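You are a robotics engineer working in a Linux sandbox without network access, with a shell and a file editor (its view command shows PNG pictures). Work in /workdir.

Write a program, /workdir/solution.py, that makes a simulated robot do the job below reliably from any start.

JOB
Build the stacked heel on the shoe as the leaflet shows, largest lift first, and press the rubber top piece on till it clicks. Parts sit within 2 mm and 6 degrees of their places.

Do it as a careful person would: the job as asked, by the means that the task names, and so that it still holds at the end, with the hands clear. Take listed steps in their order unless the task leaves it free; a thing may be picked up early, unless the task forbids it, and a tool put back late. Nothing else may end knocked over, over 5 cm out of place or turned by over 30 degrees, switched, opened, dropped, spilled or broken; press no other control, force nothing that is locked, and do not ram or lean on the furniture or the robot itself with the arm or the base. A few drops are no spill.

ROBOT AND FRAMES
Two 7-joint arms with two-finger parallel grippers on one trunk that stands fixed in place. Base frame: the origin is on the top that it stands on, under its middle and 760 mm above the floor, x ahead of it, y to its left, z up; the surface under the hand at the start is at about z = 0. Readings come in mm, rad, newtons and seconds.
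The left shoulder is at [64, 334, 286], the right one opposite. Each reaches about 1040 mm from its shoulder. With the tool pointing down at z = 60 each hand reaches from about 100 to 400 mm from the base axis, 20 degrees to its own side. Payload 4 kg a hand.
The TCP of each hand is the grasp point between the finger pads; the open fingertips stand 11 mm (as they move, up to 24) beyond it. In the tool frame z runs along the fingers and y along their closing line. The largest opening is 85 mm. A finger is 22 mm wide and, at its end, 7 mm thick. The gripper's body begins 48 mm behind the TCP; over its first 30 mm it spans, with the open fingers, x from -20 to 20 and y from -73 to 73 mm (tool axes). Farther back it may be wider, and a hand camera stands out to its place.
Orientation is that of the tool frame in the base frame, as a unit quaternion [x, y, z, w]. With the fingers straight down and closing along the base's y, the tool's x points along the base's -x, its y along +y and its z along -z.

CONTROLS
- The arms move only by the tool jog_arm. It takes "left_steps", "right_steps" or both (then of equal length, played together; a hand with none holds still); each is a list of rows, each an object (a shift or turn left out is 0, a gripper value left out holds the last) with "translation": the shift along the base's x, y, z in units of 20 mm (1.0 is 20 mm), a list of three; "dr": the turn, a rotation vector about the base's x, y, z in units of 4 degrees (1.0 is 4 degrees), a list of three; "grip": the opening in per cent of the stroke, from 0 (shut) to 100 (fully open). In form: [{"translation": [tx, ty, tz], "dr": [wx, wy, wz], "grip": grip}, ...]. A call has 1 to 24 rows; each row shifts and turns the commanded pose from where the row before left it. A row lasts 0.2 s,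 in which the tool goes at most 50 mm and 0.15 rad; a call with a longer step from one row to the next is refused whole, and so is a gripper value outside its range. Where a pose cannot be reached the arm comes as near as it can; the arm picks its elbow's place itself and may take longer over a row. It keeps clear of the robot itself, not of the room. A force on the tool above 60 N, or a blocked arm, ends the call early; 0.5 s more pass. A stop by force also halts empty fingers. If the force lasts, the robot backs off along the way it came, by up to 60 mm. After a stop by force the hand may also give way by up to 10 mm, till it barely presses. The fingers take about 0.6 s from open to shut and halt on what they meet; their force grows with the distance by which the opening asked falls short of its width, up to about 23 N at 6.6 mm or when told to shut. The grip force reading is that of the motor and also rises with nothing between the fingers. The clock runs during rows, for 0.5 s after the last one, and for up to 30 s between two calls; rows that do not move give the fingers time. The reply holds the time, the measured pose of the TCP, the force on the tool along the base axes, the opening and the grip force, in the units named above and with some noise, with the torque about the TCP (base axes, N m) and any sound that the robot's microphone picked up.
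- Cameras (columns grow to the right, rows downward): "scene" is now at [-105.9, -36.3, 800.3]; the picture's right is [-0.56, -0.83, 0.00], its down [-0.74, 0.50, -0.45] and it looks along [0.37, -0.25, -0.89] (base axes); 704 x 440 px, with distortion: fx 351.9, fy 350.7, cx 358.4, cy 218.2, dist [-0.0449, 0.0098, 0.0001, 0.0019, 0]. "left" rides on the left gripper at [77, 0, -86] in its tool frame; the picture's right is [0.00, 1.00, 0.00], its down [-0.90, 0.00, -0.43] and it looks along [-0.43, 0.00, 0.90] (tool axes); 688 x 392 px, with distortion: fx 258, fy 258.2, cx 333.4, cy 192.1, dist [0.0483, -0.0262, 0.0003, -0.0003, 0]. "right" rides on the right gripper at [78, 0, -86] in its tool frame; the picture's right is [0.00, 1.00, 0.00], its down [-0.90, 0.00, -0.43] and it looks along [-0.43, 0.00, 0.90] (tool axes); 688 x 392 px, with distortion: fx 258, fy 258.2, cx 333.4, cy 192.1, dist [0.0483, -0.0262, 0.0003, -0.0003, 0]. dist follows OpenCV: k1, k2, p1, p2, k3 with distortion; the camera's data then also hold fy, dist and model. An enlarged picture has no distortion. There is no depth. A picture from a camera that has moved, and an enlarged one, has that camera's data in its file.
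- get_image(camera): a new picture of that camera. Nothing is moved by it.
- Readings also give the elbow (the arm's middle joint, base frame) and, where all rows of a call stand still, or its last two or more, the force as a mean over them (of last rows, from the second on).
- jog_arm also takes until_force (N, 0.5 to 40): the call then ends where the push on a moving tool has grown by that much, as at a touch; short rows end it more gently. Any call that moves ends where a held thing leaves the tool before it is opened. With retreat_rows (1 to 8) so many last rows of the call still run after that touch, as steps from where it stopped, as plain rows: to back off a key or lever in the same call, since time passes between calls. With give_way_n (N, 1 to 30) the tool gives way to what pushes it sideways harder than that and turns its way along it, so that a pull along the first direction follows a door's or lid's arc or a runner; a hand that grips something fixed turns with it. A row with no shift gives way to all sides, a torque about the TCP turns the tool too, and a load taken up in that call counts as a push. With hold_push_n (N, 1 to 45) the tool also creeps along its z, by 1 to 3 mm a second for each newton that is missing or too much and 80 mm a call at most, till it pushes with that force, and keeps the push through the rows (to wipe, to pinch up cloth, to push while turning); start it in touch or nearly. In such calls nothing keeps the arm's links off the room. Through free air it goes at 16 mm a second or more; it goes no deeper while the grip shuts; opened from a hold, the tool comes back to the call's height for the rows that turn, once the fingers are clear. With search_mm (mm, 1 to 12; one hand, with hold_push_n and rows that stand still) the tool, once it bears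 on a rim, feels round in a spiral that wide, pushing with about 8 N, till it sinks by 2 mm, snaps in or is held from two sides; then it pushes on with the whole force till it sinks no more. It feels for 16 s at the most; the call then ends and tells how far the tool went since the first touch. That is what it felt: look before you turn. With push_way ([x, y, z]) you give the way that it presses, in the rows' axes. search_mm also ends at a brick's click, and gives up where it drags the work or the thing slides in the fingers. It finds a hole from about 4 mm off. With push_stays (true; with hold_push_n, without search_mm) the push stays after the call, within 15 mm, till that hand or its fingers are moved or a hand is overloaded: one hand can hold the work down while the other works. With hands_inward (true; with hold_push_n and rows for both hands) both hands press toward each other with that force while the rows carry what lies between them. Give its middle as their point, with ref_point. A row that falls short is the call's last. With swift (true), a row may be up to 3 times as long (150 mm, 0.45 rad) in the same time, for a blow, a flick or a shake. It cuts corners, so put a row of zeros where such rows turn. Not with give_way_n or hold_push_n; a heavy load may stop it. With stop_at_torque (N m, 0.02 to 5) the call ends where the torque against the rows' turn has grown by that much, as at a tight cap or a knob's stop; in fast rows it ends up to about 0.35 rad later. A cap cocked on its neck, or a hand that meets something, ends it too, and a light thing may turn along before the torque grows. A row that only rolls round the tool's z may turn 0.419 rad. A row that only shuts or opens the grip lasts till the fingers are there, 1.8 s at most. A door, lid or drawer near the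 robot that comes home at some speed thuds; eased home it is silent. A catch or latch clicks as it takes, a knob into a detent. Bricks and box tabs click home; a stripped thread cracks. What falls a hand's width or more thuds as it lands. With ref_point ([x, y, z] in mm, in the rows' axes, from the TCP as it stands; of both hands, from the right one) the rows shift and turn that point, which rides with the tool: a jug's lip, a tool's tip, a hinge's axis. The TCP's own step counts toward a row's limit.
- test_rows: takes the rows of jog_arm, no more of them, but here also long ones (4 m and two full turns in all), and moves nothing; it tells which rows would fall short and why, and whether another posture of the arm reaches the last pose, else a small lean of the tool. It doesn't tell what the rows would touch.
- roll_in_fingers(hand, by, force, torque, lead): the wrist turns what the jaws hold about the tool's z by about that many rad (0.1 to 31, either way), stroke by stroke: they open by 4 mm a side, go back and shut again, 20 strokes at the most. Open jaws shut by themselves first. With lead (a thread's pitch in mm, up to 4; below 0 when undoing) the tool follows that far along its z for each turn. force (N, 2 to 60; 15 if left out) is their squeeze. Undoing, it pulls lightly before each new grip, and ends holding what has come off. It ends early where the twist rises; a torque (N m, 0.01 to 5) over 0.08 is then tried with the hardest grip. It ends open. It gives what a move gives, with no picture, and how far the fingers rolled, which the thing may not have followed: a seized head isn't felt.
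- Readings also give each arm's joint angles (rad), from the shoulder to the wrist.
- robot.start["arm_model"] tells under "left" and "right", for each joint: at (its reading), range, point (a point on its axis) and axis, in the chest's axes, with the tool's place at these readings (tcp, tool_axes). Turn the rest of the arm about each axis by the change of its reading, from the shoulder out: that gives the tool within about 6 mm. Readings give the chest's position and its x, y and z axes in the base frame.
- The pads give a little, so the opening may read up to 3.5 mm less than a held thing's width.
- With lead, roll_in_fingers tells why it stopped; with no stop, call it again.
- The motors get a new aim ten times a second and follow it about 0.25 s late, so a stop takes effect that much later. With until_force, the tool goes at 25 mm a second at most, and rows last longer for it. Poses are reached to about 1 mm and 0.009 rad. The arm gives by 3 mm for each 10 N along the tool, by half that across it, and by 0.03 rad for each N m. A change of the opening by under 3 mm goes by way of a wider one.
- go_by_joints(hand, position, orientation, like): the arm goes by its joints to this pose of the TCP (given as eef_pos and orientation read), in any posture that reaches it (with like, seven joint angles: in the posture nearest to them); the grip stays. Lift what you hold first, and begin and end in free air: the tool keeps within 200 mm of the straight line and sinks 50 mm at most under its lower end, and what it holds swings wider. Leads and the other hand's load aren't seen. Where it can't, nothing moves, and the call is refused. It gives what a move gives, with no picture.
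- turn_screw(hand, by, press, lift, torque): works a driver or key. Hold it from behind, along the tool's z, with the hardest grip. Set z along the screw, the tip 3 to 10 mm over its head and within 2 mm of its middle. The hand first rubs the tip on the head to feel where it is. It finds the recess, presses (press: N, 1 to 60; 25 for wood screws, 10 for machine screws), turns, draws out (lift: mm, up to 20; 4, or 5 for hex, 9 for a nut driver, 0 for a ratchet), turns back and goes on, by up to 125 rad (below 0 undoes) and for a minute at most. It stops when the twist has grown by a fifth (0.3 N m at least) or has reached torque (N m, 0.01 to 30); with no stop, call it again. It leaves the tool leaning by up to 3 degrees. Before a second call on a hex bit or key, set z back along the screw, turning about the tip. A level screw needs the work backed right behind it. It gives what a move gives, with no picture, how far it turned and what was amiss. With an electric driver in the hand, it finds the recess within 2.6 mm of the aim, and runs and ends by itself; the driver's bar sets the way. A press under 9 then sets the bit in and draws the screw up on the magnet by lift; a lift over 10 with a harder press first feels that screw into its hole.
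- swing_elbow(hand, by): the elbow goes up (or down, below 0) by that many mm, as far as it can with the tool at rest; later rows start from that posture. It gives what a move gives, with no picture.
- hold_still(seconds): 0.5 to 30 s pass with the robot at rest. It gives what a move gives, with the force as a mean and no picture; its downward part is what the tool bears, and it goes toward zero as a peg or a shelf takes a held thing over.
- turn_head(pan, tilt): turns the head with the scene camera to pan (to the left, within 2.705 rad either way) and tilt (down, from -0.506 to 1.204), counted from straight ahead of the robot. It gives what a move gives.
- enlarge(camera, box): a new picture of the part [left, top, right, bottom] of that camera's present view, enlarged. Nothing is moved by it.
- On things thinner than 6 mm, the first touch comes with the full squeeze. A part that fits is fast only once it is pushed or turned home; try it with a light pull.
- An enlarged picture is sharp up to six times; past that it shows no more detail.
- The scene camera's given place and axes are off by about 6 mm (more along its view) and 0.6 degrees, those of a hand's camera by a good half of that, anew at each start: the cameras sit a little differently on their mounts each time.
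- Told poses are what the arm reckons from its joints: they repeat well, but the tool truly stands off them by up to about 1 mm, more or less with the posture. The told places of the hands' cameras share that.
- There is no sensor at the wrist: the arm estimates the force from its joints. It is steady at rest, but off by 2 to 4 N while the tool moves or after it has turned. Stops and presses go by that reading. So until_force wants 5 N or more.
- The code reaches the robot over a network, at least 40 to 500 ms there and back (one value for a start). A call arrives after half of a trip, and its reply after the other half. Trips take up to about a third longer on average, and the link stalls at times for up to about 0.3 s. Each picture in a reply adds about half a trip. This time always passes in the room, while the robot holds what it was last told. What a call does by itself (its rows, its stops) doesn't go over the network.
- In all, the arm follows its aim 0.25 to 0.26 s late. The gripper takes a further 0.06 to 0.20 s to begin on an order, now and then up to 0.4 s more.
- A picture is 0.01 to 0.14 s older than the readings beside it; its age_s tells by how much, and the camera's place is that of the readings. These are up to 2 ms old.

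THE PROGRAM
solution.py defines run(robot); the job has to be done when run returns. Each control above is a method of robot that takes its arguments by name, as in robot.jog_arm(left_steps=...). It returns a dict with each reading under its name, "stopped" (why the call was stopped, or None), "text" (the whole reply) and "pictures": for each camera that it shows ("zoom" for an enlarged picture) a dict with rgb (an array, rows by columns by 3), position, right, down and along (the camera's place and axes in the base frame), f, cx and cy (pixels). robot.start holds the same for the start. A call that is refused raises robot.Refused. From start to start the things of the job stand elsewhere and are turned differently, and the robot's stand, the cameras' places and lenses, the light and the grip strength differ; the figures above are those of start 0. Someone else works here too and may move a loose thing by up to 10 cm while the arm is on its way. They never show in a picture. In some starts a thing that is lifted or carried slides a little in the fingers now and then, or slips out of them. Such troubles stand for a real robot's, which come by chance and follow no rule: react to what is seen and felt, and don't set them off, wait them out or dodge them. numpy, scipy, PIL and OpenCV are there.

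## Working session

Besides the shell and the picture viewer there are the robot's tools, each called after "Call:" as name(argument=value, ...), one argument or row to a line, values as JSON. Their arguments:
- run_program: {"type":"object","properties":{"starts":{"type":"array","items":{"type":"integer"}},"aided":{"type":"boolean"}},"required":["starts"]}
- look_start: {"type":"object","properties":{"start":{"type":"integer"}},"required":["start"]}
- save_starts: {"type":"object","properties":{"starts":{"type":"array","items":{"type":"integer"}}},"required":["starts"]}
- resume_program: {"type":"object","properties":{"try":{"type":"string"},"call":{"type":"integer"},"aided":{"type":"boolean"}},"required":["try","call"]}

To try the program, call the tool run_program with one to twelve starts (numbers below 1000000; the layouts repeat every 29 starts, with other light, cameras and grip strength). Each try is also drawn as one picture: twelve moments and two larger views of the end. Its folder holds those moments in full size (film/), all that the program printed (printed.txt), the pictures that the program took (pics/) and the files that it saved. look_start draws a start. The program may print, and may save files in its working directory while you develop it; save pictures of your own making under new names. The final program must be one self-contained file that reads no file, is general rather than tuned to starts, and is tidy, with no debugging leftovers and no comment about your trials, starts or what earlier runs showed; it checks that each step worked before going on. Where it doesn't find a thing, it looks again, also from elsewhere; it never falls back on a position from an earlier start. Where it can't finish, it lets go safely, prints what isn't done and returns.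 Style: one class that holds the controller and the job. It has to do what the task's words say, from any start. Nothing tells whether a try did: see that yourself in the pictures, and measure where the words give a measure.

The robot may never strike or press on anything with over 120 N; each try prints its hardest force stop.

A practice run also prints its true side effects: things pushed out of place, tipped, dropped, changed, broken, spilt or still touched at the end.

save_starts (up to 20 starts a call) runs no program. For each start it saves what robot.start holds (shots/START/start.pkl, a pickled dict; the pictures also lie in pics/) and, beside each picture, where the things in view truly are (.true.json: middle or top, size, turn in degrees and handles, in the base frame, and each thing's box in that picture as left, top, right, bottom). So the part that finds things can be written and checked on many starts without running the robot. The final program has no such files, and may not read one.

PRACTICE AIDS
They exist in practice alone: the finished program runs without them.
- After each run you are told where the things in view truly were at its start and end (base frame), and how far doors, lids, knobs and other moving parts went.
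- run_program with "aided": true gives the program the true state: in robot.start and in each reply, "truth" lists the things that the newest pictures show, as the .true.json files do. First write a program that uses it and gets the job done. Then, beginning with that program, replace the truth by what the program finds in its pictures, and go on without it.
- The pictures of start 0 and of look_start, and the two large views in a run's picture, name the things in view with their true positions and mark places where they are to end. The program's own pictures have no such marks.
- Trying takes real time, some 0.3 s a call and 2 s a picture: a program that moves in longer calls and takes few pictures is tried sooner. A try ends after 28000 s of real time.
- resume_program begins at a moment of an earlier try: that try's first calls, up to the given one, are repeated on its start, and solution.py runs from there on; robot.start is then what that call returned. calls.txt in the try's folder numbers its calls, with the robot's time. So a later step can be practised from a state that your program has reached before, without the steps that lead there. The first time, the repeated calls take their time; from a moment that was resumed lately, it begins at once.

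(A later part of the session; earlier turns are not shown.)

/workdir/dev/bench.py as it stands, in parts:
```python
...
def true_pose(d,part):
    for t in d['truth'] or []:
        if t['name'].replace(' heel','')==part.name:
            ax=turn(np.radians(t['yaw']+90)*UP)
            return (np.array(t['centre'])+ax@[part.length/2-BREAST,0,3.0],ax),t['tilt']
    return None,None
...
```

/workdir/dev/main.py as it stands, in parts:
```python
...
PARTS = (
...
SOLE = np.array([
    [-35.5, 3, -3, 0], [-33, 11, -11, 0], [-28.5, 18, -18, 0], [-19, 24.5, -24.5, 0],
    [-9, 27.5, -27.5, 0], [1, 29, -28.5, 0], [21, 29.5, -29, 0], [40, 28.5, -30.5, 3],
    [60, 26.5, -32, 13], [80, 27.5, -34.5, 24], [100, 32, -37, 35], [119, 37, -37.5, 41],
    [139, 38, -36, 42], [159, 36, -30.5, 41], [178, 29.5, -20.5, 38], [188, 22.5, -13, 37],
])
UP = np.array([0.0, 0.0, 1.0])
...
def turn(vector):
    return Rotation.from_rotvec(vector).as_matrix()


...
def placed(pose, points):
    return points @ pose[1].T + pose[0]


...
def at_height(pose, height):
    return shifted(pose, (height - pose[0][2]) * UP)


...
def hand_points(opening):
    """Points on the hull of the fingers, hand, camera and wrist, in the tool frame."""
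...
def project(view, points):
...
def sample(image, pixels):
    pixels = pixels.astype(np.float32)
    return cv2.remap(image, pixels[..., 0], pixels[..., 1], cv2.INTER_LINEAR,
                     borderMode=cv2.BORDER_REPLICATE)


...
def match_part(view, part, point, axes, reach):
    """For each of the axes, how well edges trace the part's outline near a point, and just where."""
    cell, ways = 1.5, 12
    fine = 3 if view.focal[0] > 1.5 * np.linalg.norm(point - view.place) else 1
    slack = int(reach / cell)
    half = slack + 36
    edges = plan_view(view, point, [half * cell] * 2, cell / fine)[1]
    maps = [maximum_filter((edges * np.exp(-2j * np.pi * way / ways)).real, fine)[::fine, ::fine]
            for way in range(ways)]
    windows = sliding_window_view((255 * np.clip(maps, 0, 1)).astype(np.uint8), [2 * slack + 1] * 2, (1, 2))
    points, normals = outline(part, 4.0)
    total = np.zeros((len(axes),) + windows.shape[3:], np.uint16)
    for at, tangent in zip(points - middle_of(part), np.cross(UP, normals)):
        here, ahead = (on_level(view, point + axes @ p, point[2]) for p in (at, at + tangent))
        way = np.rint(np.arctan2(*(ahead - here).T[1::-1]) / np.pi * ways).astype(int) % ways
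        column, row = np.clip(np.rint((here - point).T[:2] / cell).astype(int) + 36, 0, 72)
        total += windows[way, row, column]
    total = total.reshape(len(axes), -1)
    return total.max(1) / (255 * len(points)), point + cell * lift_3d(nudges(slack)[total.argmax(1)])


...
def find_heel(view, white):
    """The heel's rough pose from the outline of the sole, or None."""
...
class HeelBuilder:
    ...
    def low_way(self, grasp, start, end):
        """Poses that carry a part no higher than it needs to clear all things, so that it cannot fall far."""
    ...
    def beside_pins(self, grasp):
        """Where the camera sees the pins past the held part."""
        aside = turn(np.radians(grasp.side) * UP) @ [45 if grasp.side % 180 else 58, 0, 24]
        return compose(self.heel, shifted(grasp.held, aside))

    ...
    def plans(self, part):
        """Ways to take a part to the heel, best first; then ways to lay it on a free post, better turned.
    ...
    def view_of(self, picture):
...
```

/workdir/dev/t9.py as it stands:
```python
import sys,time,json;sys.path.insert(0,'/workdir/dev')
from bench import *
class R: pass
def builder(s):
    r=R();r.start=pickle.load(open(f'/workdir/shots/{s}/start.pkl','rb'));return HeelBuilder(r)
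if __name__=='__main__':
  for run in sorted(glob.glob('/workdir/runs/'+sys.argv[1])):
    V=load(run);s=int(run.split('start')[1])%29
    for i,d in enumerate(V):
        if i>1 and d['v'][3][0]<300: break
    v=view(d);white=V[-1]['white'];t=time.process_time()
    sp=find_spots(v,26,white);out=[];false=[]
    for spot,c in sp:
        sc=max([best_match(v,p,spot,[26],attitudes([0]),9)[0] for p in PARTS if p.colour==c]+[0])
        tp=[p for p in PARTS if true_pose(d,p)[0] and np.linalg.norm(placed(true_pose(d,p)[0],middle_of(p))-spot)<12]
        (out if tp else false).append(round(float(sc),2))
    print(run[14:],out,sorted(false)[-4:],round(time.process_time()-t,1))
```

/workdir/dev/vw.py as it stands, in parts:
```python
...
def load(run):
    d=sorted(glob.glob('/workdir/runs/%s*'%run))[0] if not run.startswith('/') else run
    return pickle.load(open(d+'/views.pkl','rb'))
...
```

```bash
cd /workdir && sed -i 's/maps = \[maximum_filter((edges \* np.exp/maps = [maximum_filter(-(edges * np.exp/' dev/main.py && python dev/t9.py '0[01][09]*'; cat > dev/t10.py <<'E'
import sys,time,json;sys.path.insert(0,'/workdir/dev')
from t9 import *
def things(s):
    T={}
    for f in glob.glob(f'/workdir/shots/{s}/**/*.true.json',recursive=True):
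        d=json.load(open(f))
        for t in (d if isinstance(d,list) else d['things']):
            if t['name']=='leaflet' and t['centre'][1]>300: continue
            T[t['name'].replace(' heel','')]=t
    return T
def setup(s):
    b=builder(s);T=things(s);d={'truth':list(T.values())}
    fp_=T['felt pad']['centre'] if 'felt pad' in T else np.array(T['thumb nut']['centre'])+[35,85,0]
    b.heel=np.array([fp_[0]-90,fp_[1]-715,120.]),np.eye(3)
    for p in PARTS:
        q=true_pose(d,p)[0]
        if q is not None: b.places[p]=b.posts[p]=at_height(q,20+p.thick)
    return b,T
def leaflet_gap(T,pts):
    t=T['leaflet'];ax=turn(np.radians(t['yaw']+90)*UP);l=(pts-[*t['centre'][:2],0])@ax
    n=np.array([-265,0,193])/328.
    d=np.maximum.reduce([(l-[-96.5,0,0])@n,np.abs(l[:,1])-210,l[:,2]-265,-96.5-l[:,0]]);return d.min()
if __name__=='__main__':
  for s in (map(int,sys.argv[1:]) if sys.argv[1:] else range(29)):
    b,T=setup(s);out=[];t=time.process_time()
    for p in PARTS:
        if p in b.places:
            pl=next(b.plans(p),None)
            if pl is None: out.append('NONE')
            else:
                g,goal,poses,j=pl
                lg=min(leaflet_gap(T,placed(q,hand_points(85))) for q in poses+b.low_way(g,poses[1],b.beside_pins(g)))
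                out.append('%d/%d%s%s'%(g.side,g.lean,'R' if goal else '','(L%d)'%lg if lg<40 else ''))
            del b.places[p]
        else: out.append('?')
        b.loose.remove(p)
    print(s,b.heel[0][:2],*out,round(time.process_time()-t,1))
E
python dev/t10.py
```

```text
009_start0 [0.9, 0.87, 0.94, 0.88, 0.86, 0.83, 0.77] [0.61, 0.61, 0.65, 0.66] 1.8
009_start1 [0.94, 0.94, 0.86, 0.9, 0.8, 0.84, 0.83, 0.62] [0.59, 0.61, 0.61, 0.63] 1.6
009_start3 [0.87, 0.87, 0.92, 0.89, 0.76, 0.78] [0.57, 0.58, 0.6, 0.64] 1.5
010_start0 [0.9, 0.87, 0.94, 0.85, 0.88, 0.81, 0.74] [0.59, 0.61, 0.65, 0.69] 1.6
010_start2 [0.92, 0.88, 0.86, 0.94, 0.9, 0.85, 0.82] [0.63, 0.64, 0.69, 0.74] 1.8
010_start4 [0.89, 0.85, 0.82, 0.86, 0.88, 0.76, 0.69] [0.61, 0.64, 0.65, 0.81] 1.7
010_start5 [0.92, 0.91, 0.89, 0.91, 0.89, 0.85, 0.85] [0.58, 0.58, 0.63, 0.69] 1.7
010_start6 [0.94, 0.87, 0.86, 0.92, 0.92, 0.79, 0.83, 0.92] [0.61, 0.64, 0.67, 0.7] 1.8
010_start7 [0.88, 0.87, 0.92, 0.88, 0.86, 0.78, 0.75] [0.56, 0.58, 0.59, 0.62] 1.8Traceback (most recent call last):
  File "/workdir/dev/t10.py", line 25, in <module>
    b,T=setup(s);out=[];t=time.process_time()
        ~~~~~^^^
  File "/workdir/dev/t10.py", line 13, in setup
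    fp_=T['felt pad']['centre'] if 'felt pad' in T else np.array(T['thumb nut']['centre'])+[35,85,0]
                                                                 ~^^^^^^^^^^^^^
KeyError: 'thumb nut'
```

```bash
cd /workdir && python - <<'E'
import sys;sys.path.insert(0,'/workdir/dev')
from t10 import *
H={}
for s in range(29):
    T=things(s);b=builder(s)
    k=[(n,o) for n,o in (('felt pad',(90,715)),('thumb nut',(55,630)),('peg board',(55,750))) if n in T]
    h=None if not k else np.array(T[k[0][0]]['centre'][:2])-k[0][1]
    v=b.view_of(b.robot.start['pictures']['left']);pic=b.robot.start['pictures']['left']
    v=v._replace(place=np.array(pic['position'],float),axes=np.array([pic[k] for k in('right','down','along')]).T)
    f=find_heel(v,np.median(v.rgb[:196].reshape(-1,3),0))
    print(s,h,f and f[0].round(),[p.name for p in PARTS if p.name not in T],end=' | ')
    H[s]=list(map(float,h)) if h is not None else f and [float(round((f[0][0]-25)/50)*50+25),float(round((f[0][1]+30)/50)*50-30)]
json.dump(H,open('dev/heels.json','w'));print(H)
E
```

```text
0 None None [] | 1 None None [] | 2 None None [] | 3 None None [] | 4 None None [] | 5 None None [] | 6 None None [] | 7 None None [] | 8 None None [] | 9 None None [] | 10 None None [] | 11 None None [] | 12 None None [] | 13 None None [] | 14 None None [] | 15 None None [] | 16 None None [] | 17 None None [] | 18 None None [] | 19 None None [] | 20 None None [] | 21 None None [] | 22 None None [] | 23 None None [] | 24 None None [] | 25 None None [] | 26 None None [] | 27 None None [] | 28 None None [] | {0: None, 1: None, 2: None, 3: None, 4: None, 5: None, 6: None, 7: None, 8: None, 9: None, 10: None, 11: None, 12: None, 13: None, 14: None, 15: None, 16: None, 17: None, 18: None, 19: None, 20: None, 21: None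, 22: None, 23: None, 24: None, 25: None, 26: None, 27: None, 28: None}
```

```bash
cd /workdir && python - <<'E'
import sys;sys.path.insert(0,'/workdir/dev')
from t10 import *
H={}
rim=np.r_[SOLE[:,[0,1,3]],SOLE[::-1,[0,2,3]]].astype(float)
for s in range(29):
    b=builder(s);best=(-9,)
    for x in range(125,376,50):
      for y in range(-580,-220,50):
        sc=0
        for cam in('scene','left'):
            pic=b.robot.start['pictures'][cam]
            v=b.view_of(pic)._replace(place=np.array(pic['position'],float),axes=np.array([pic[k] for k in('right','down','along')]).T)
            t=np.log((v.rgb[...,0]+10)/(v.rgb[...,2]+10))
            a,c=(sample(t,project(v,rim*[1,k,1]+[x,y,78])[None]).mean() for k in(.5,1.6));sc+=a-c
        best=max(best,(sc,x,y))
    H[s]=best[1:]
json.dump(H,open('dev/heels.json','w'));print(H)
E
python - <<'E'
s=open('/workdir/dev/t10.py').read()
i=s.index("    fp_=");j=s.index("    for p in PARTS:\n        q=")
s=s[:i]+"    b.heel=np.array([*json.load(open('/workdir/dev/heels.json'))[str(s)],120.]),np.eye(3)\n"+s[j:]
open('/workdir/dev/t10.py','w').write(s)
E
python dev/t10.py
```

```text
{0: (225, -330), 1: (225, -380), 2: (175, -380), 3: (225, -330), 4: (225, -330), 5: (225, -430), 6: (225, -330), 7: (225, -330), 8: (225, -330), 9: (175, -330), 10: (225, -380), 11: (175, -330), 12: (225, -280), 13: (175, -330), 14: (175, -480), 15: (175, -280), 16: (225, -330), 17: (225, -330), 18: (175, -330), 19: (175, -380), 20: (225, -330), 21: (225, -430), 22: (225, -430), 23: (225, -380), 24: (225, -330), 25: (225, -530), 26: (225, -430), 27: (225, -330), 28: (225, -330)}
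0 [ 225. -330.] 0/25 0/25 0/25 0/25 0/35 0/25 0/25 8.5
1 [ 225. -380.] 0/25 0/25 0/25(L37) -90/25 0/25 0/25 0/25 6.8
2 [ 175. -380.] 0/25 0/25 0/25 -90/35 0/30 0/35 0/25 8.3
3 [ 225. -330.] 0/25 0/25 0/25 -90/40 90/35 0/25 0/25 7.6
4 [ 225. -330.] 0/25 0/25 0/25 0/25 90/35 0/25 0/25 9.5
5 [ 225. -430.] 0/25 0/25 0/25 -90/25 0/25 0/25 0/25 9.1
6 [ 225. -330.] 0/25 0/25 0/25 -90/35 0/25 0/25 0/25 10.6
7 [ 225. -330.] 0/25 0/25 0/25 0/25 90/35 0/25 0/25 8.0
8 [ 225. -330.] 0/25 0/25 0/25 0/25 0/25 0/25 0/25 8.8
9 [ 175. -330.] 0/25 0/25 0/25 -90/50 0/25 0/25 0/25 9.3
10 [ 225. -380.] 0/25 0/25 0/25 -90/25 0/25 0/25 0/25 10.0
11 [ 175. -330.] 0/25 0/25 0/25 0/30 0/25 0/25 0/25 10.2
12 [ 225. -280.] 0/25 0/25 0/25 0/25 0/25 0/25 0/25 9.4
13 [ 175. -330.] 0/25 0/25 0/25 0/25 0/25 0/25 0/25 10.2
14 [ 175. -480.] 0/25 0/25 0/25 -90/25 0/25 0/25 0/25 11.3
15 [ 175. -280.] 0/25 0/25 0/25 0/25 0/25 0/25 0/25 11.0
16 [ 225. -330.] 0/25 0/25 0/25 -90/40 0/25 0/25 0/25 10.7
17 [ 225. -330.] 0/25 0/25 0/25 0/25 90/35 0/25 0/25 11.9
18 [ 175. -330.] 0/25 0/25 0/25 0/35 0/25 0/25 0/25 10.7
19 [ 175. -380.] 0/25 0/25 0/25 -90/35 0/25 0/35 0/25 9.2
20 [ 225. -330.] 0/25 0/25 0/25 0/15 0/25 0/25 0/25 10.3
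21 [ 225. -430.] 0/25 0/25 0/25 0/25 0/25 0/25 0/25 11.3
22 [ 225. -430.] 0/25 0/25 0/25 0/25 90/45R 0/25 0/25 11.8
23 [ 225. -380.] 0/25 0/25 0/25 0/15 0/25 0/25 0/25 10.1
24 [ 225. -330.] 0/25 0/25 0/25 -90/40 0/25(L34) 0/25 0/25 10.8
25 [ 225. -530.] 0/25 0/25 0/25 0/25 0/25 0/25 0/25 10.3
26 [ 225. -430.] 0/25 0/25 0/25 0/25 0/30 0/25 0/25 9.4
27 [ 225. -330.] 0/25 0/25 0/25 0/25 90/35 0/25 0/25 7.8
28 [ 225. -330.] 0/25 0/25 0/25 0/30 0/25 0/25 0/25 8.8
```

```bash
cd /workdir && wc -l dev/main.py dev/wrap.py && sed -n 1,420p dev/main.py
```

```text
 1117 dev/main.py
   62 dev/wrap.py
 1179 total
"""Builds a stacked heel: six lifts go onto the shoe's two pins, then the top piece is pressed on.

The right hand does the work and its camera does the measuring. Lengths are in mm. A pose is a
pair (place, axes). A part's frame lies on its top face between the two holes, with x toward its
straight edge; the heel's frame lies between the tips of the pins, with x toward the toe.
"""
from collections import namedtuple

import cv2
import numpy as np
from numpy.lib.stride_tricks import sliding_window_view
from scipy.ndimage import gaussian_filter1d, maximum_filter
from scipy.optimize import least_squares
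from scipy.spatial.transform import Rotation

Part = namedtuple("Part", "name colour width length thick")
Grasp = namedtuple("Grasp", "side lean width held")  # held: the tool's pose in the part's frame
View = namedtuple("View", "rgb place axes focal centre dist")

# The parts in the leaflet's order.
PARTS = (
    Part("large brown lift", "brown", 57.0, 57.6, 6.0),
    Part("large beige lift", "beige", 54.4, 55.6, 6.0),
    Part("large red lift", "red", 51.8, 53.6, 6.0),
    Part("small brown lift", "brown", 49.2, 51.6, 6.0),
    Part("small beige lift", "beige", 46.6, 49.6, 6.0),
    Part("small red lift", "red", 44.0, 47.6, 6.0),
    Part("rubber top piece", "black", 41.4, 45.6, 7.0),
)
TOP_PIECE = PARTS[-1]
BREAST = 24.0        # from between the holes to a part's straight edge
WAIST = -4.0         # where its straight sides meet its round end, a half ellipse
PIN_GAP = 20.0
PIN_LENGTH = 42.0
CATCH = 2.5          # how far over its place the top piece rests on the pins till it is pressed
SEAT_HEIGHT = 78.0   # first guess of the heel seat's height; the pins are measured
POST = 20.0          # the height of the posts that the parts wait on
BOARD = 8.0          # the height of the boards that carry the posts
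LYING = (8, 8, 0.02, 0.02, 0.02, 5)  # how far a lying part may be from a guess, in mm and degrees

# The sole's edge: x, y of the left side, y of the right side, height over the heel seat.
SOLE = np.array([
    [-35.5, 3, -3, 0], [-33, 11, -11, 0], [-28.5, 18, -18, 0], [-19, 24.5, -24.5, 0],
    [-9, 27.5, -27.5, 0], [1, 29, -28.5, 0], [21, 29.5, -29, 0], [40, 28.5, -30.5, 3],
    [60, 26.5, -32, 13], [80, 27.5, -34.5, 24], [100, 32, -37, 35], [119, 37, -37.5, 41],
    [139, 38, -36, 42], [159, 36, -30.5, 41], [178, 29.5, -20.5, 38], [188, 22.5, -13, 37],
])

UP = np.array([0.0, 0.0, 1.0])
POINT_DOWN = np.diag([-1.0, 1.0, -1.0])
STROKE = 85.0
PAD_HALF = 11.0
SLACK = 12.0           # how much wider than a part the fingers open round it
VIEW_LEAN = 25.0       # degrees of lean at which the hand's camera looks straight down
TRAVEL_HEIGHT = 215.0  # of the TCP, with the hand empty
LEFT_REST = (420.0, 280.0, 400.0)
FIELD = (290, 540)     # half the size of what is searched under the camera
SLANTS = (0, 15, 27, 38, 48, 57)  # degrees at which a fallen part is looked for
LOOKOUTS = ((310, -400, 330), (430, -560, 330), (240, -640, 330), (270, -230, 330))


class Trouble(Exception):
    """The job cannot go on."""


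class Retry(Exception):
    """The present try at a part has failed; another may work."""


# ---------------------------------------------------------------- geometry

def turn(vector):
    return Rotation.from_rotvec(vector).as_matrix()


def turn_between(start, end):
    return Rotation.from_matrix(end @ start.T).as_rotvec()


def yaw_of(axes):
    return np.arctan2(axes[1, 0], axes[0, 0])


def slant_of(axes):
    return np.degrees(np.arccos(min(axes[2, 2], 1.0)))


def compose(outer, inner):
    return outer[0] + outer[1] @ inner[0], outer[1] @ inner[1]


def placed(pose, points):
    return points @ pose[1].T + pose[0]


def invert(pose):
    return -pose[1].T @ pose[0], pose[1].T


def shifted(pose, by):
    return pose[0] + by, pose[1]


def at_height(pose, height):
    return shifted(pose, (height - pose[0][2]) * UP)


def tool_axes(side, lean):
    """The tool pointing down, its wrist leaning toward the heading `side`, camera uppermost."""
    return turn(np.radians(side) * UP) @ turn([0, np.radians(lean), 0]) @ POINT_DOWN


def fingertip(opening):
    """How far the fingertips stand beyond the TCP; they swing on links 57 mm long."""
    return np.sqrt(57.15 ** 2 - (opening / 2 - 5) ** 2) - 32.1


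def lift_3d(flat):
    return np.stack([flat.real, flat.imag, np.zeros(flat.shape)], -1)


def outline(part, step):
    """Points and outward normals round a part's top face."""
    half, bulge = part.width / 2, part.length - BREAST + WAIST
    arc = np.exp(1j * np.linspace(0.5 * np.pi, 1.5 * np.pi, int(np.pi * half / step)))
    side = np.arange(WAIST + step, BREAST - 1.5, step)
    front = np.arange(1.5 - half, half - 1.5, step)
    points = np.r_[WAIST + bulge * arc.real + 1j * half * arc.imag,
                   side + 1j * half, side - 1j * half, BREAST + 1j * front]
    normals = np.r_[half * arc.real + 1j * bulge * arc.imag, 0 * side + 1j, 0 * side - 1j, 0 * front + 1]
    return lift_3d(points), lift_3d(normals / np.abs(normals))


def middle_of(part):
    return np.array([BREAST - part.length / 2, 0, 0])


def attitudes(slants):
    """Axes turned to every heading and tipped, by each of the slants, to every side."""
    tips = [np.radians(slant) * np.exp(1j * angle) for slant in slants
            for angle in np.linspace(0, 2 * np.pi, int(slant / 3) + 1, endpoint=False)]
    spins = turn(np.radians(np.arange(0, 360, 6))[:, None] * UP)
    return (turn(lift_3d(np.array(tips)))[:, None] @ spins).reshape(-1, 3, 3)


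def finger_outline(opening):
    """Points, outward normals and tangents of the fingertips as their camera sees them."""
    tip, bend = fingertip(opening), 4.0
    flat = PAD_HALF - bend
    rows = []
    for sign in (1, -1):
        y = sign * opening / 2
        rows += [[-PAD_HALF, y, z, -1, 0, 0, 0, 0, 1] for z in np.arange(tip - 25, tip - bend)]
        rows += [[x, y, tip, 0, 0, 1, 1, 0, 0] for x in np.linspace(-flat, flat, 16)]
        rows += [[flat + 0.82 * bend, y + sign * d, tip - 0.43 * bend, 0.82, 0, 0.57, 0, 1, 0]
                 for d in np.linspace(1, 5.5, 16)]
    return np.hsplit(np.array(rows), 3)


def hand_points(opening):
    """Points on the hull of the fingers, hand, camera and wrist, in the tool frame."""
    tip, gap = fingertip(opening), opening / 2
    slices = [(tip, 11, gap, gap + 7), (tip - 12, 11, gap, gap + 12), (tip - 25, 11, gap, gap + 16),
              (tip - 42, 16, gap - 5, gap + 24), (-48, 20, 0, gap + 31), (-78, 32, 0, gap + 31),
              (-100, 38, 0, 55)] + [(z, 40, 0, 40) for z in range(-125, -360, -25)]
    points = [[x, sign * y, z] for z, half, inner, outer in slices for x in (-half, 0, half)
              for y in np.linspace(inner, outer, 4) for sign in (1, -1)]
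    points += [[x, y, z] for x in (58, 104) for y in (-24, 0, 24) for z in (-78, -120)]
    return np.array(points, float)


def pad_points(opening):
    """Points on the face of a finger pad, in the tool frame, taken to the middle between the fingers."""
    return np.array([[x, 0, fingertip(opening) - back] for x in np.linspace(-PAD_HALF, PAD_HALF, 23)
                     for back in range(26)])


def make_grasp(part, side, lean, depth):
    """A grasp across the part, or along it if the side is 90, with the pads that deep under its top."""
    width, axes = (part.length if side % 180 else part.width), tool_axes(side, lean)
    pad = pad_points(width) @ axes.T
    height = -depth - pad[:, 2].min()
    touching = np.abs(pad[:, 2] + height + part.thick / 2) < part.thick / 2
    middle = middle_of(part) if side % 180 else np.array([8.0, 0, 0])
    return Grasp(side, lean, width, at_height((middle - pad[touching].mean(0), axes), height))


def gap_to_boxes(points, boxes):
    """Least distance from the points to boxes (pose, low corner, high corner); below 0 inside."""
    gaps = []
    for (place, axes), low, high in boxes:
        local = (points - place) @ axes
        out = np.maximum(low - local, local - high)
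        gaps.append((np.linalg.norm(np.maximum(out, 0), axis=1) + np.minimum(out.max(1), 0)).min())
    return min(gaps)


# ---------------------------------------------------------------- pictures

def project(view, points):
    local = (np.asarray(points, float) - view.place) @ view.axes
    x, y = local[..., 0] / local[..., 2], local[..., 1] / local[..., 2]
    k1, k2, p1, p2, k3 = view.dist
    r = np.minimum(x * x + y * y, 3.0)
    gain = 1 + r * (k1 + r * (k2 + r * k3))
    return np.stack([x * gain + 2 * p1 * x * y + p2 * (r + 2 * x * x),
                     y * gain + 2 * p2 * x * y + p1 * (r + 2 * y * y)], -1) * view.focal + view.centre


def on_level(view, points, height):
    """Where the lines of sight through the points meet a level plane."""
    rays = points - view.place
    return view.place + rays * (height - view.place[2]) / rays[..., 2:]


def crossing(views, points):
    """The place nearest to the lines of sight through one point for each view."""
    rays = np.array([point - view.place for view, point in zip(views, points)])
    across = np.eye(3) - rays[:, :, None] * rays[:, None] / (rays ** 2).sum(1)[:, None, None]
    return np.linalg.solve(across.sum(0), np.einsum("nij,nj->i", across, points))


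def in_picture(view, pixels):
    return (pixels > 1).all(-1) & (pixels < np.array(view.rgb.shape[1::-1]) - 2).all(-1)


def sample(image, pixels):
    pixels = pixels.astype(np.float32)
    return cv2.remap(image, pixels[..., 0], pixels[..., 1], cv2.INTER_LINEAR,
                     borderMode=cv2.BORDER_REPLICATE)


def cells(image, flat):
    """The image's values at places given as column + 1j * row."""
    return image[np.clip(np.rint(flat.imag).astype(int), 0, image.shape[0] - 1),
                 np.clip(np.rint(flat.real).astype(int), 0, image.shape[1] - 1)]


def plan_view(view, centre, half, step):
    """The picture as a map of a level plane: colours, edge directions and the first cell's place.

    An edge is a complex number with twice the angle of its normal, near 1 in size if distinct.
    """
    xs, ys = (np.arange(-h, h + step / 2, step) for h in half)
    grid = lift_3d(xs[None] + 1j * ys[:, None]) + centre
    pixels = project(view, grid)
    image = sample(view.rgb, pixels)
    soft = cv2.GaussianBlur(np.sqrt(image + 10), (0, 0), 0.9)
    edges = ((cv2.Scharr(soft, -1, 1, 0) + 1j * cv2.Scharr(soft, -1, 0, 1)) ** 2).sum(2) / 32 ** 2
    return image, edges / (np.abs(edges) + 0.17 ** 2) * in_picture(view, pixels), grid[0, 0]


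def ring_score(edges, radius):
    """For each cell, how much of a circle round it is traced by edges."""
    span = np.arange(-int(radius) - 3, int(radius) + 4)
    flat = span[None] + 1j * span[:, None]
    weight = np.exp(-0.5 * ((np.abs(flat) - radius) / 0.7) ** 2)
    kernel = (weight * np.exp(2j * np.angle(flat)) / weight.sum()).astype(np.complex64)
    return (cv2.filter2D(edges.real.copy(), -1, kernel.real.copy())
            + cv2.filter2D(edges.imag.copy(), -1, kernel.imag.copy()))


def peaks(score, least, most, apart=9):
    rows, columns = np.nonzero((score == maximum_filter(score, apart)) & (score > least))
    order = np.argsort(-score[rows, columns])[:most]
    return columns[order] + 1j * rows[order]


def nudges(reach):
    span = np.arange(-reach, reach + 1)
    return (span[None] + 1j * span[:, None]).ravel()


def summit(score, peak):
    """A peak's place, finer than a cell."""
    around = peak + nudges(3)
    return np.average(around, weights=np.maximum(cells(score, around) - 0.85 * cells(score, peak), 0))


def name_colour(rgb, white):
    red, green, blue = rgb / white
    if red > 1.62 * green:
        return "red"
    if red < 1.14 * blue:
        return "black" if green < 0.5 and red > 0.8 * green else None
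    return "brown" if red / green > green / blue else "beige"


def likeness(rgb, colour, tolerance, darkest):
    """Near 1 where a pixel may be that colour, in light or in shade."""
    light = np.clip(rgb @ colour / (colour @ colour), darkest, 1.7)[..., None]
    off = np.linalg.norm(rgb - light * colour, axis=-1) / (3 + tolerance * np.linalg.norm(rgb, axis=-1))
    return np.exp(-0.5 * off ** 2)


def face_colour(view, part, pose):
    points = outline(part, 2.0)[0]
    pixels = project(view, placed(pose, np.array([0.6 * points, 0.8 * points])))
    return np.median(sample(view.rgb, pixels), (0, 1)) + 1


def find_spots(view, height, white, colour=None):
    """Places on a level plane that look round, or have the given colour, with their colours' names."""
    image, edges, corner = plan_view(view, [*view.place[:2], height], FIELD, 1.0)
    rings = np.max([ring_score(edges, radius) for radius in range(18, 33)], 0)
    spots = list(peaks(rings, 0.28, 90, 15))
    if colour is not None:
        spots += list(peaks(cv2.GaussianBlur(likeness(image, colour, 0.02, 0.55), (0, 0), 11), 0.3, 25, 31))
    flat = cv2.medianBlur(image.astype(np.uint8), 17)
    return [(corner + lift_3d(spot), name_colour(cells(flat, spot) + 1.0, white)) for spot in spots]


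def match_part(view, part, point, axes, reach):
    """For each of the axes, how well edges trace the part's outline near a point, and just where."""
    cell, ways = 1.5, 12
    fine = 3 if view.focal[0] > 1.5 * np.linalg.norm(point - view.place) else 1
    slack = int(reach / cell)
    half = slack + 36
    edges = plan_view(view, point, [half * cell] * 2, cell / fine)[1]
    maps = [maximum_filter(-(edges * np.exp(-2j * np.pi * way / ways)).real, fine)[::fine, ::fine]
            for way in range(ways)]
    windows = sliding_window_view((255 * np.clip(maps, 0, 1)).astype(np.uint8), [2 * slack + 1] * 2, (1, 2))
    points, normals = outline(part, 4.0)
    total = np.zeros((len(axes),) + windows.shape[3:], np.uint16)
    for at, tangent in zip(points - middle_of(part), np.cross(UP, normals)):
        here, ahead = (on_level(view, point + axes @ p, point[2]) for p in (at, at + tangent))
        way = np.rint(np.arctan2(*(ahead - here).T[1::-1]) / np.pi * ways).astype(int) % ways
        column, row = np.clip(np.rint((here - point).T[:2] / cell).astype(int) + 36, 0, 72)
        total += windows[way, row, column]
    total = total.reshape(len(axes), -1)
    return total.max(1) / (255 * len(points)), point + cell * lift_3d(nudges(slack)[total.argmax(1)])


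def best_match(view, part, point, heights, axes, reach):
    """The best score of match_part at any of the heights on the line of sight, and its pose."""
    found = []
    for height in heights:
        scores, middles = match_part(view, part, on_level(view, point, height), axes, reach)
        best = scores.argmax()
        found.append((scores[best], (middles[best] - axes[best] @ middle_of(part), axes[best])))
    return max(found, key=lambda match: match[0])


def pose_from_two(views, part, point):
    """The pose of a part that may lie aslant near a point, and the share of its outline that fits."""
    axes, fits = attitudes(SLANTS), []
    for reach in (27, 5):
        scores, middles = np.zeros(len(axes)), []
        for view in views:
            score, middle = match_part(view, part, point, axes, reach)
            scores, middles = scores + score, middles + [middle]
        middles = np.stack(middles, 1)
        point = crossing(views, middles[scores.argmax()])
        if not -20 < point[2] < 160:
            return None, 0.0
    for best in np.argsort(-scores)[:4]:
        guess = crossing(views, middles[best]) - axes[best] @ middle_of(part), axes[best]
        fits.append(fit_part(views, part, guess, (8, 8, 12, 15, 15, 8), 3))
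    return max(fits, key=lambda fit: fit[1])


def find_heel(view, white):
    """The heel's rough pose from the outline of the sole, or None."""
    image, edges, corner = plan_view(view, [*view.place[:2], SEAT_HEIGHT], FIELD, 1.5)
    rim = np.r_[SOLE[::-1, 0] + 1j * SOLE[::-1, 1], SOLE[:, 0] + 1j * SOLE[:, 2]]
    along = np.arange(0, len(rim) - 1, 0.4)
    points = np.interp(along, np.arange(len(rim)), rim)
    rise = np.interp(along, np.arange(len(rim)), np.r_[SOLE[::-1, 3], SOLE[:, 3]])
    eye = complex(*(view.place - corner)[:2]) / 1.5
    swell = (view.place[2] - SEAT_HEIGHT) / (view.place[2] - SEAT_HEIGHT - rise)
    spins = np.exp(1j * np.radians(np.arange(0, 360, 1.5)))[:, None]
    tan = image[..., 0] / white[0] > 1.25 * image[..., 2] / white[2]
    best, heel = 0.55, None
    for peak in peaks(ring_score(edges, 27 / 1.5) * tan, 0.15, 30):
        origins = (peak + nudges(2))[:, None, None] + 8.5 / 1.5 * spins
        seen = eye + (origins + points / 1.5 * spins - eye) * swell
        tangents = np.gradient(seen, axis=2)
        score = -(cells(edges, seen) * np.conj(tangents / np.abs(tangents)) ** 2).real.mean(2)
        score *= cells(tan, (seen + seen[..., ::-1]) / 2).mean(2) > 0.6
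        i, j = np.unravel_index(score.argmax(), score.shape)
        if score[i, j] > best:
            best = score[i, j]
            heel = corner + lift_3d(origins[i, j, 0] * 1.5) + PIN_LENGTH * UP, turn(np.angle(spins[j, 0]) * UP)
    return heel


def find_pins(view, heel, reach):
    """The heel's exact pose from the pins' tips (cones with a flat end), or None."""
    step, tips = 0.1, []
    for sign in (-1, 1):
        guess = heel[0] + sign * PIN_GAP / 2 * heel[1][:, 0]
        image, edges, corner = plan_view(view, guess, [reach + 3] * 2, step)
        shoulder = plan_view(view, guess - 1.2 * UP, [reach + 3] * 2, step)[1]
        score = (ring_score(edges, 1.02 / step) + ring_score(shoulder, 2.05 / step)) / 2
        tips.append([(cells(score, peak), corner + step * lift_3d(summit(score, peak)))
                     for peak in peaks(score, 0.25, 5)])
    best, found = 0.8, None
    for rear_score, rear in tips[0]:
        for front_score, front in tips[1]:
            line = front - rear
            place = view.place + ((rear + front) / 2 - view.place) * PIN_GAP / np.linalg.norm(line)
            axes = turn(np.arctan2(line[1], line[0]) * UP)
            twist = np.degrees(np.linalg.norm(turn_between(heel[1], axes)))
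            if rear_score + front_score > best and abs(place[2] - heel[0][2]) < reach and twist < reach:
                best, found = rear_score + front_score, (place, axes)
    return found


def edge_profiles(view, model, values, offsets, weigh):
    """Across each point of a model's outline: how it moves with the values, and the edges there."""
    points, normals, tangents = model(values)
    pixels = project(view, points)
    across = (project(view, points + 0.1 * tangents) - pixels) @ [[0, -1], [1, 0]]
    across *= np.sign(((project(view, points + 0.1 * normals) - pixels) * across).sum(1))[:, None]
    scale = view.focal[0] / ((points - view.place) @ view.axes[:, 2:])
    across *= scale / (np.linalg.norm(across, axis=1, keepdims=True) + 1e-9)
    slope = np.stack([((project(view, model(values + 1e-4 * unit)[0]) - pixels) * across).sum(1)
                      for unit in np.eye(len(values))], 1) / (1e-4 * scale ** 2)

    image = cv2.GaussianBlur(view.rgb, (0, 0), 1.0)
```

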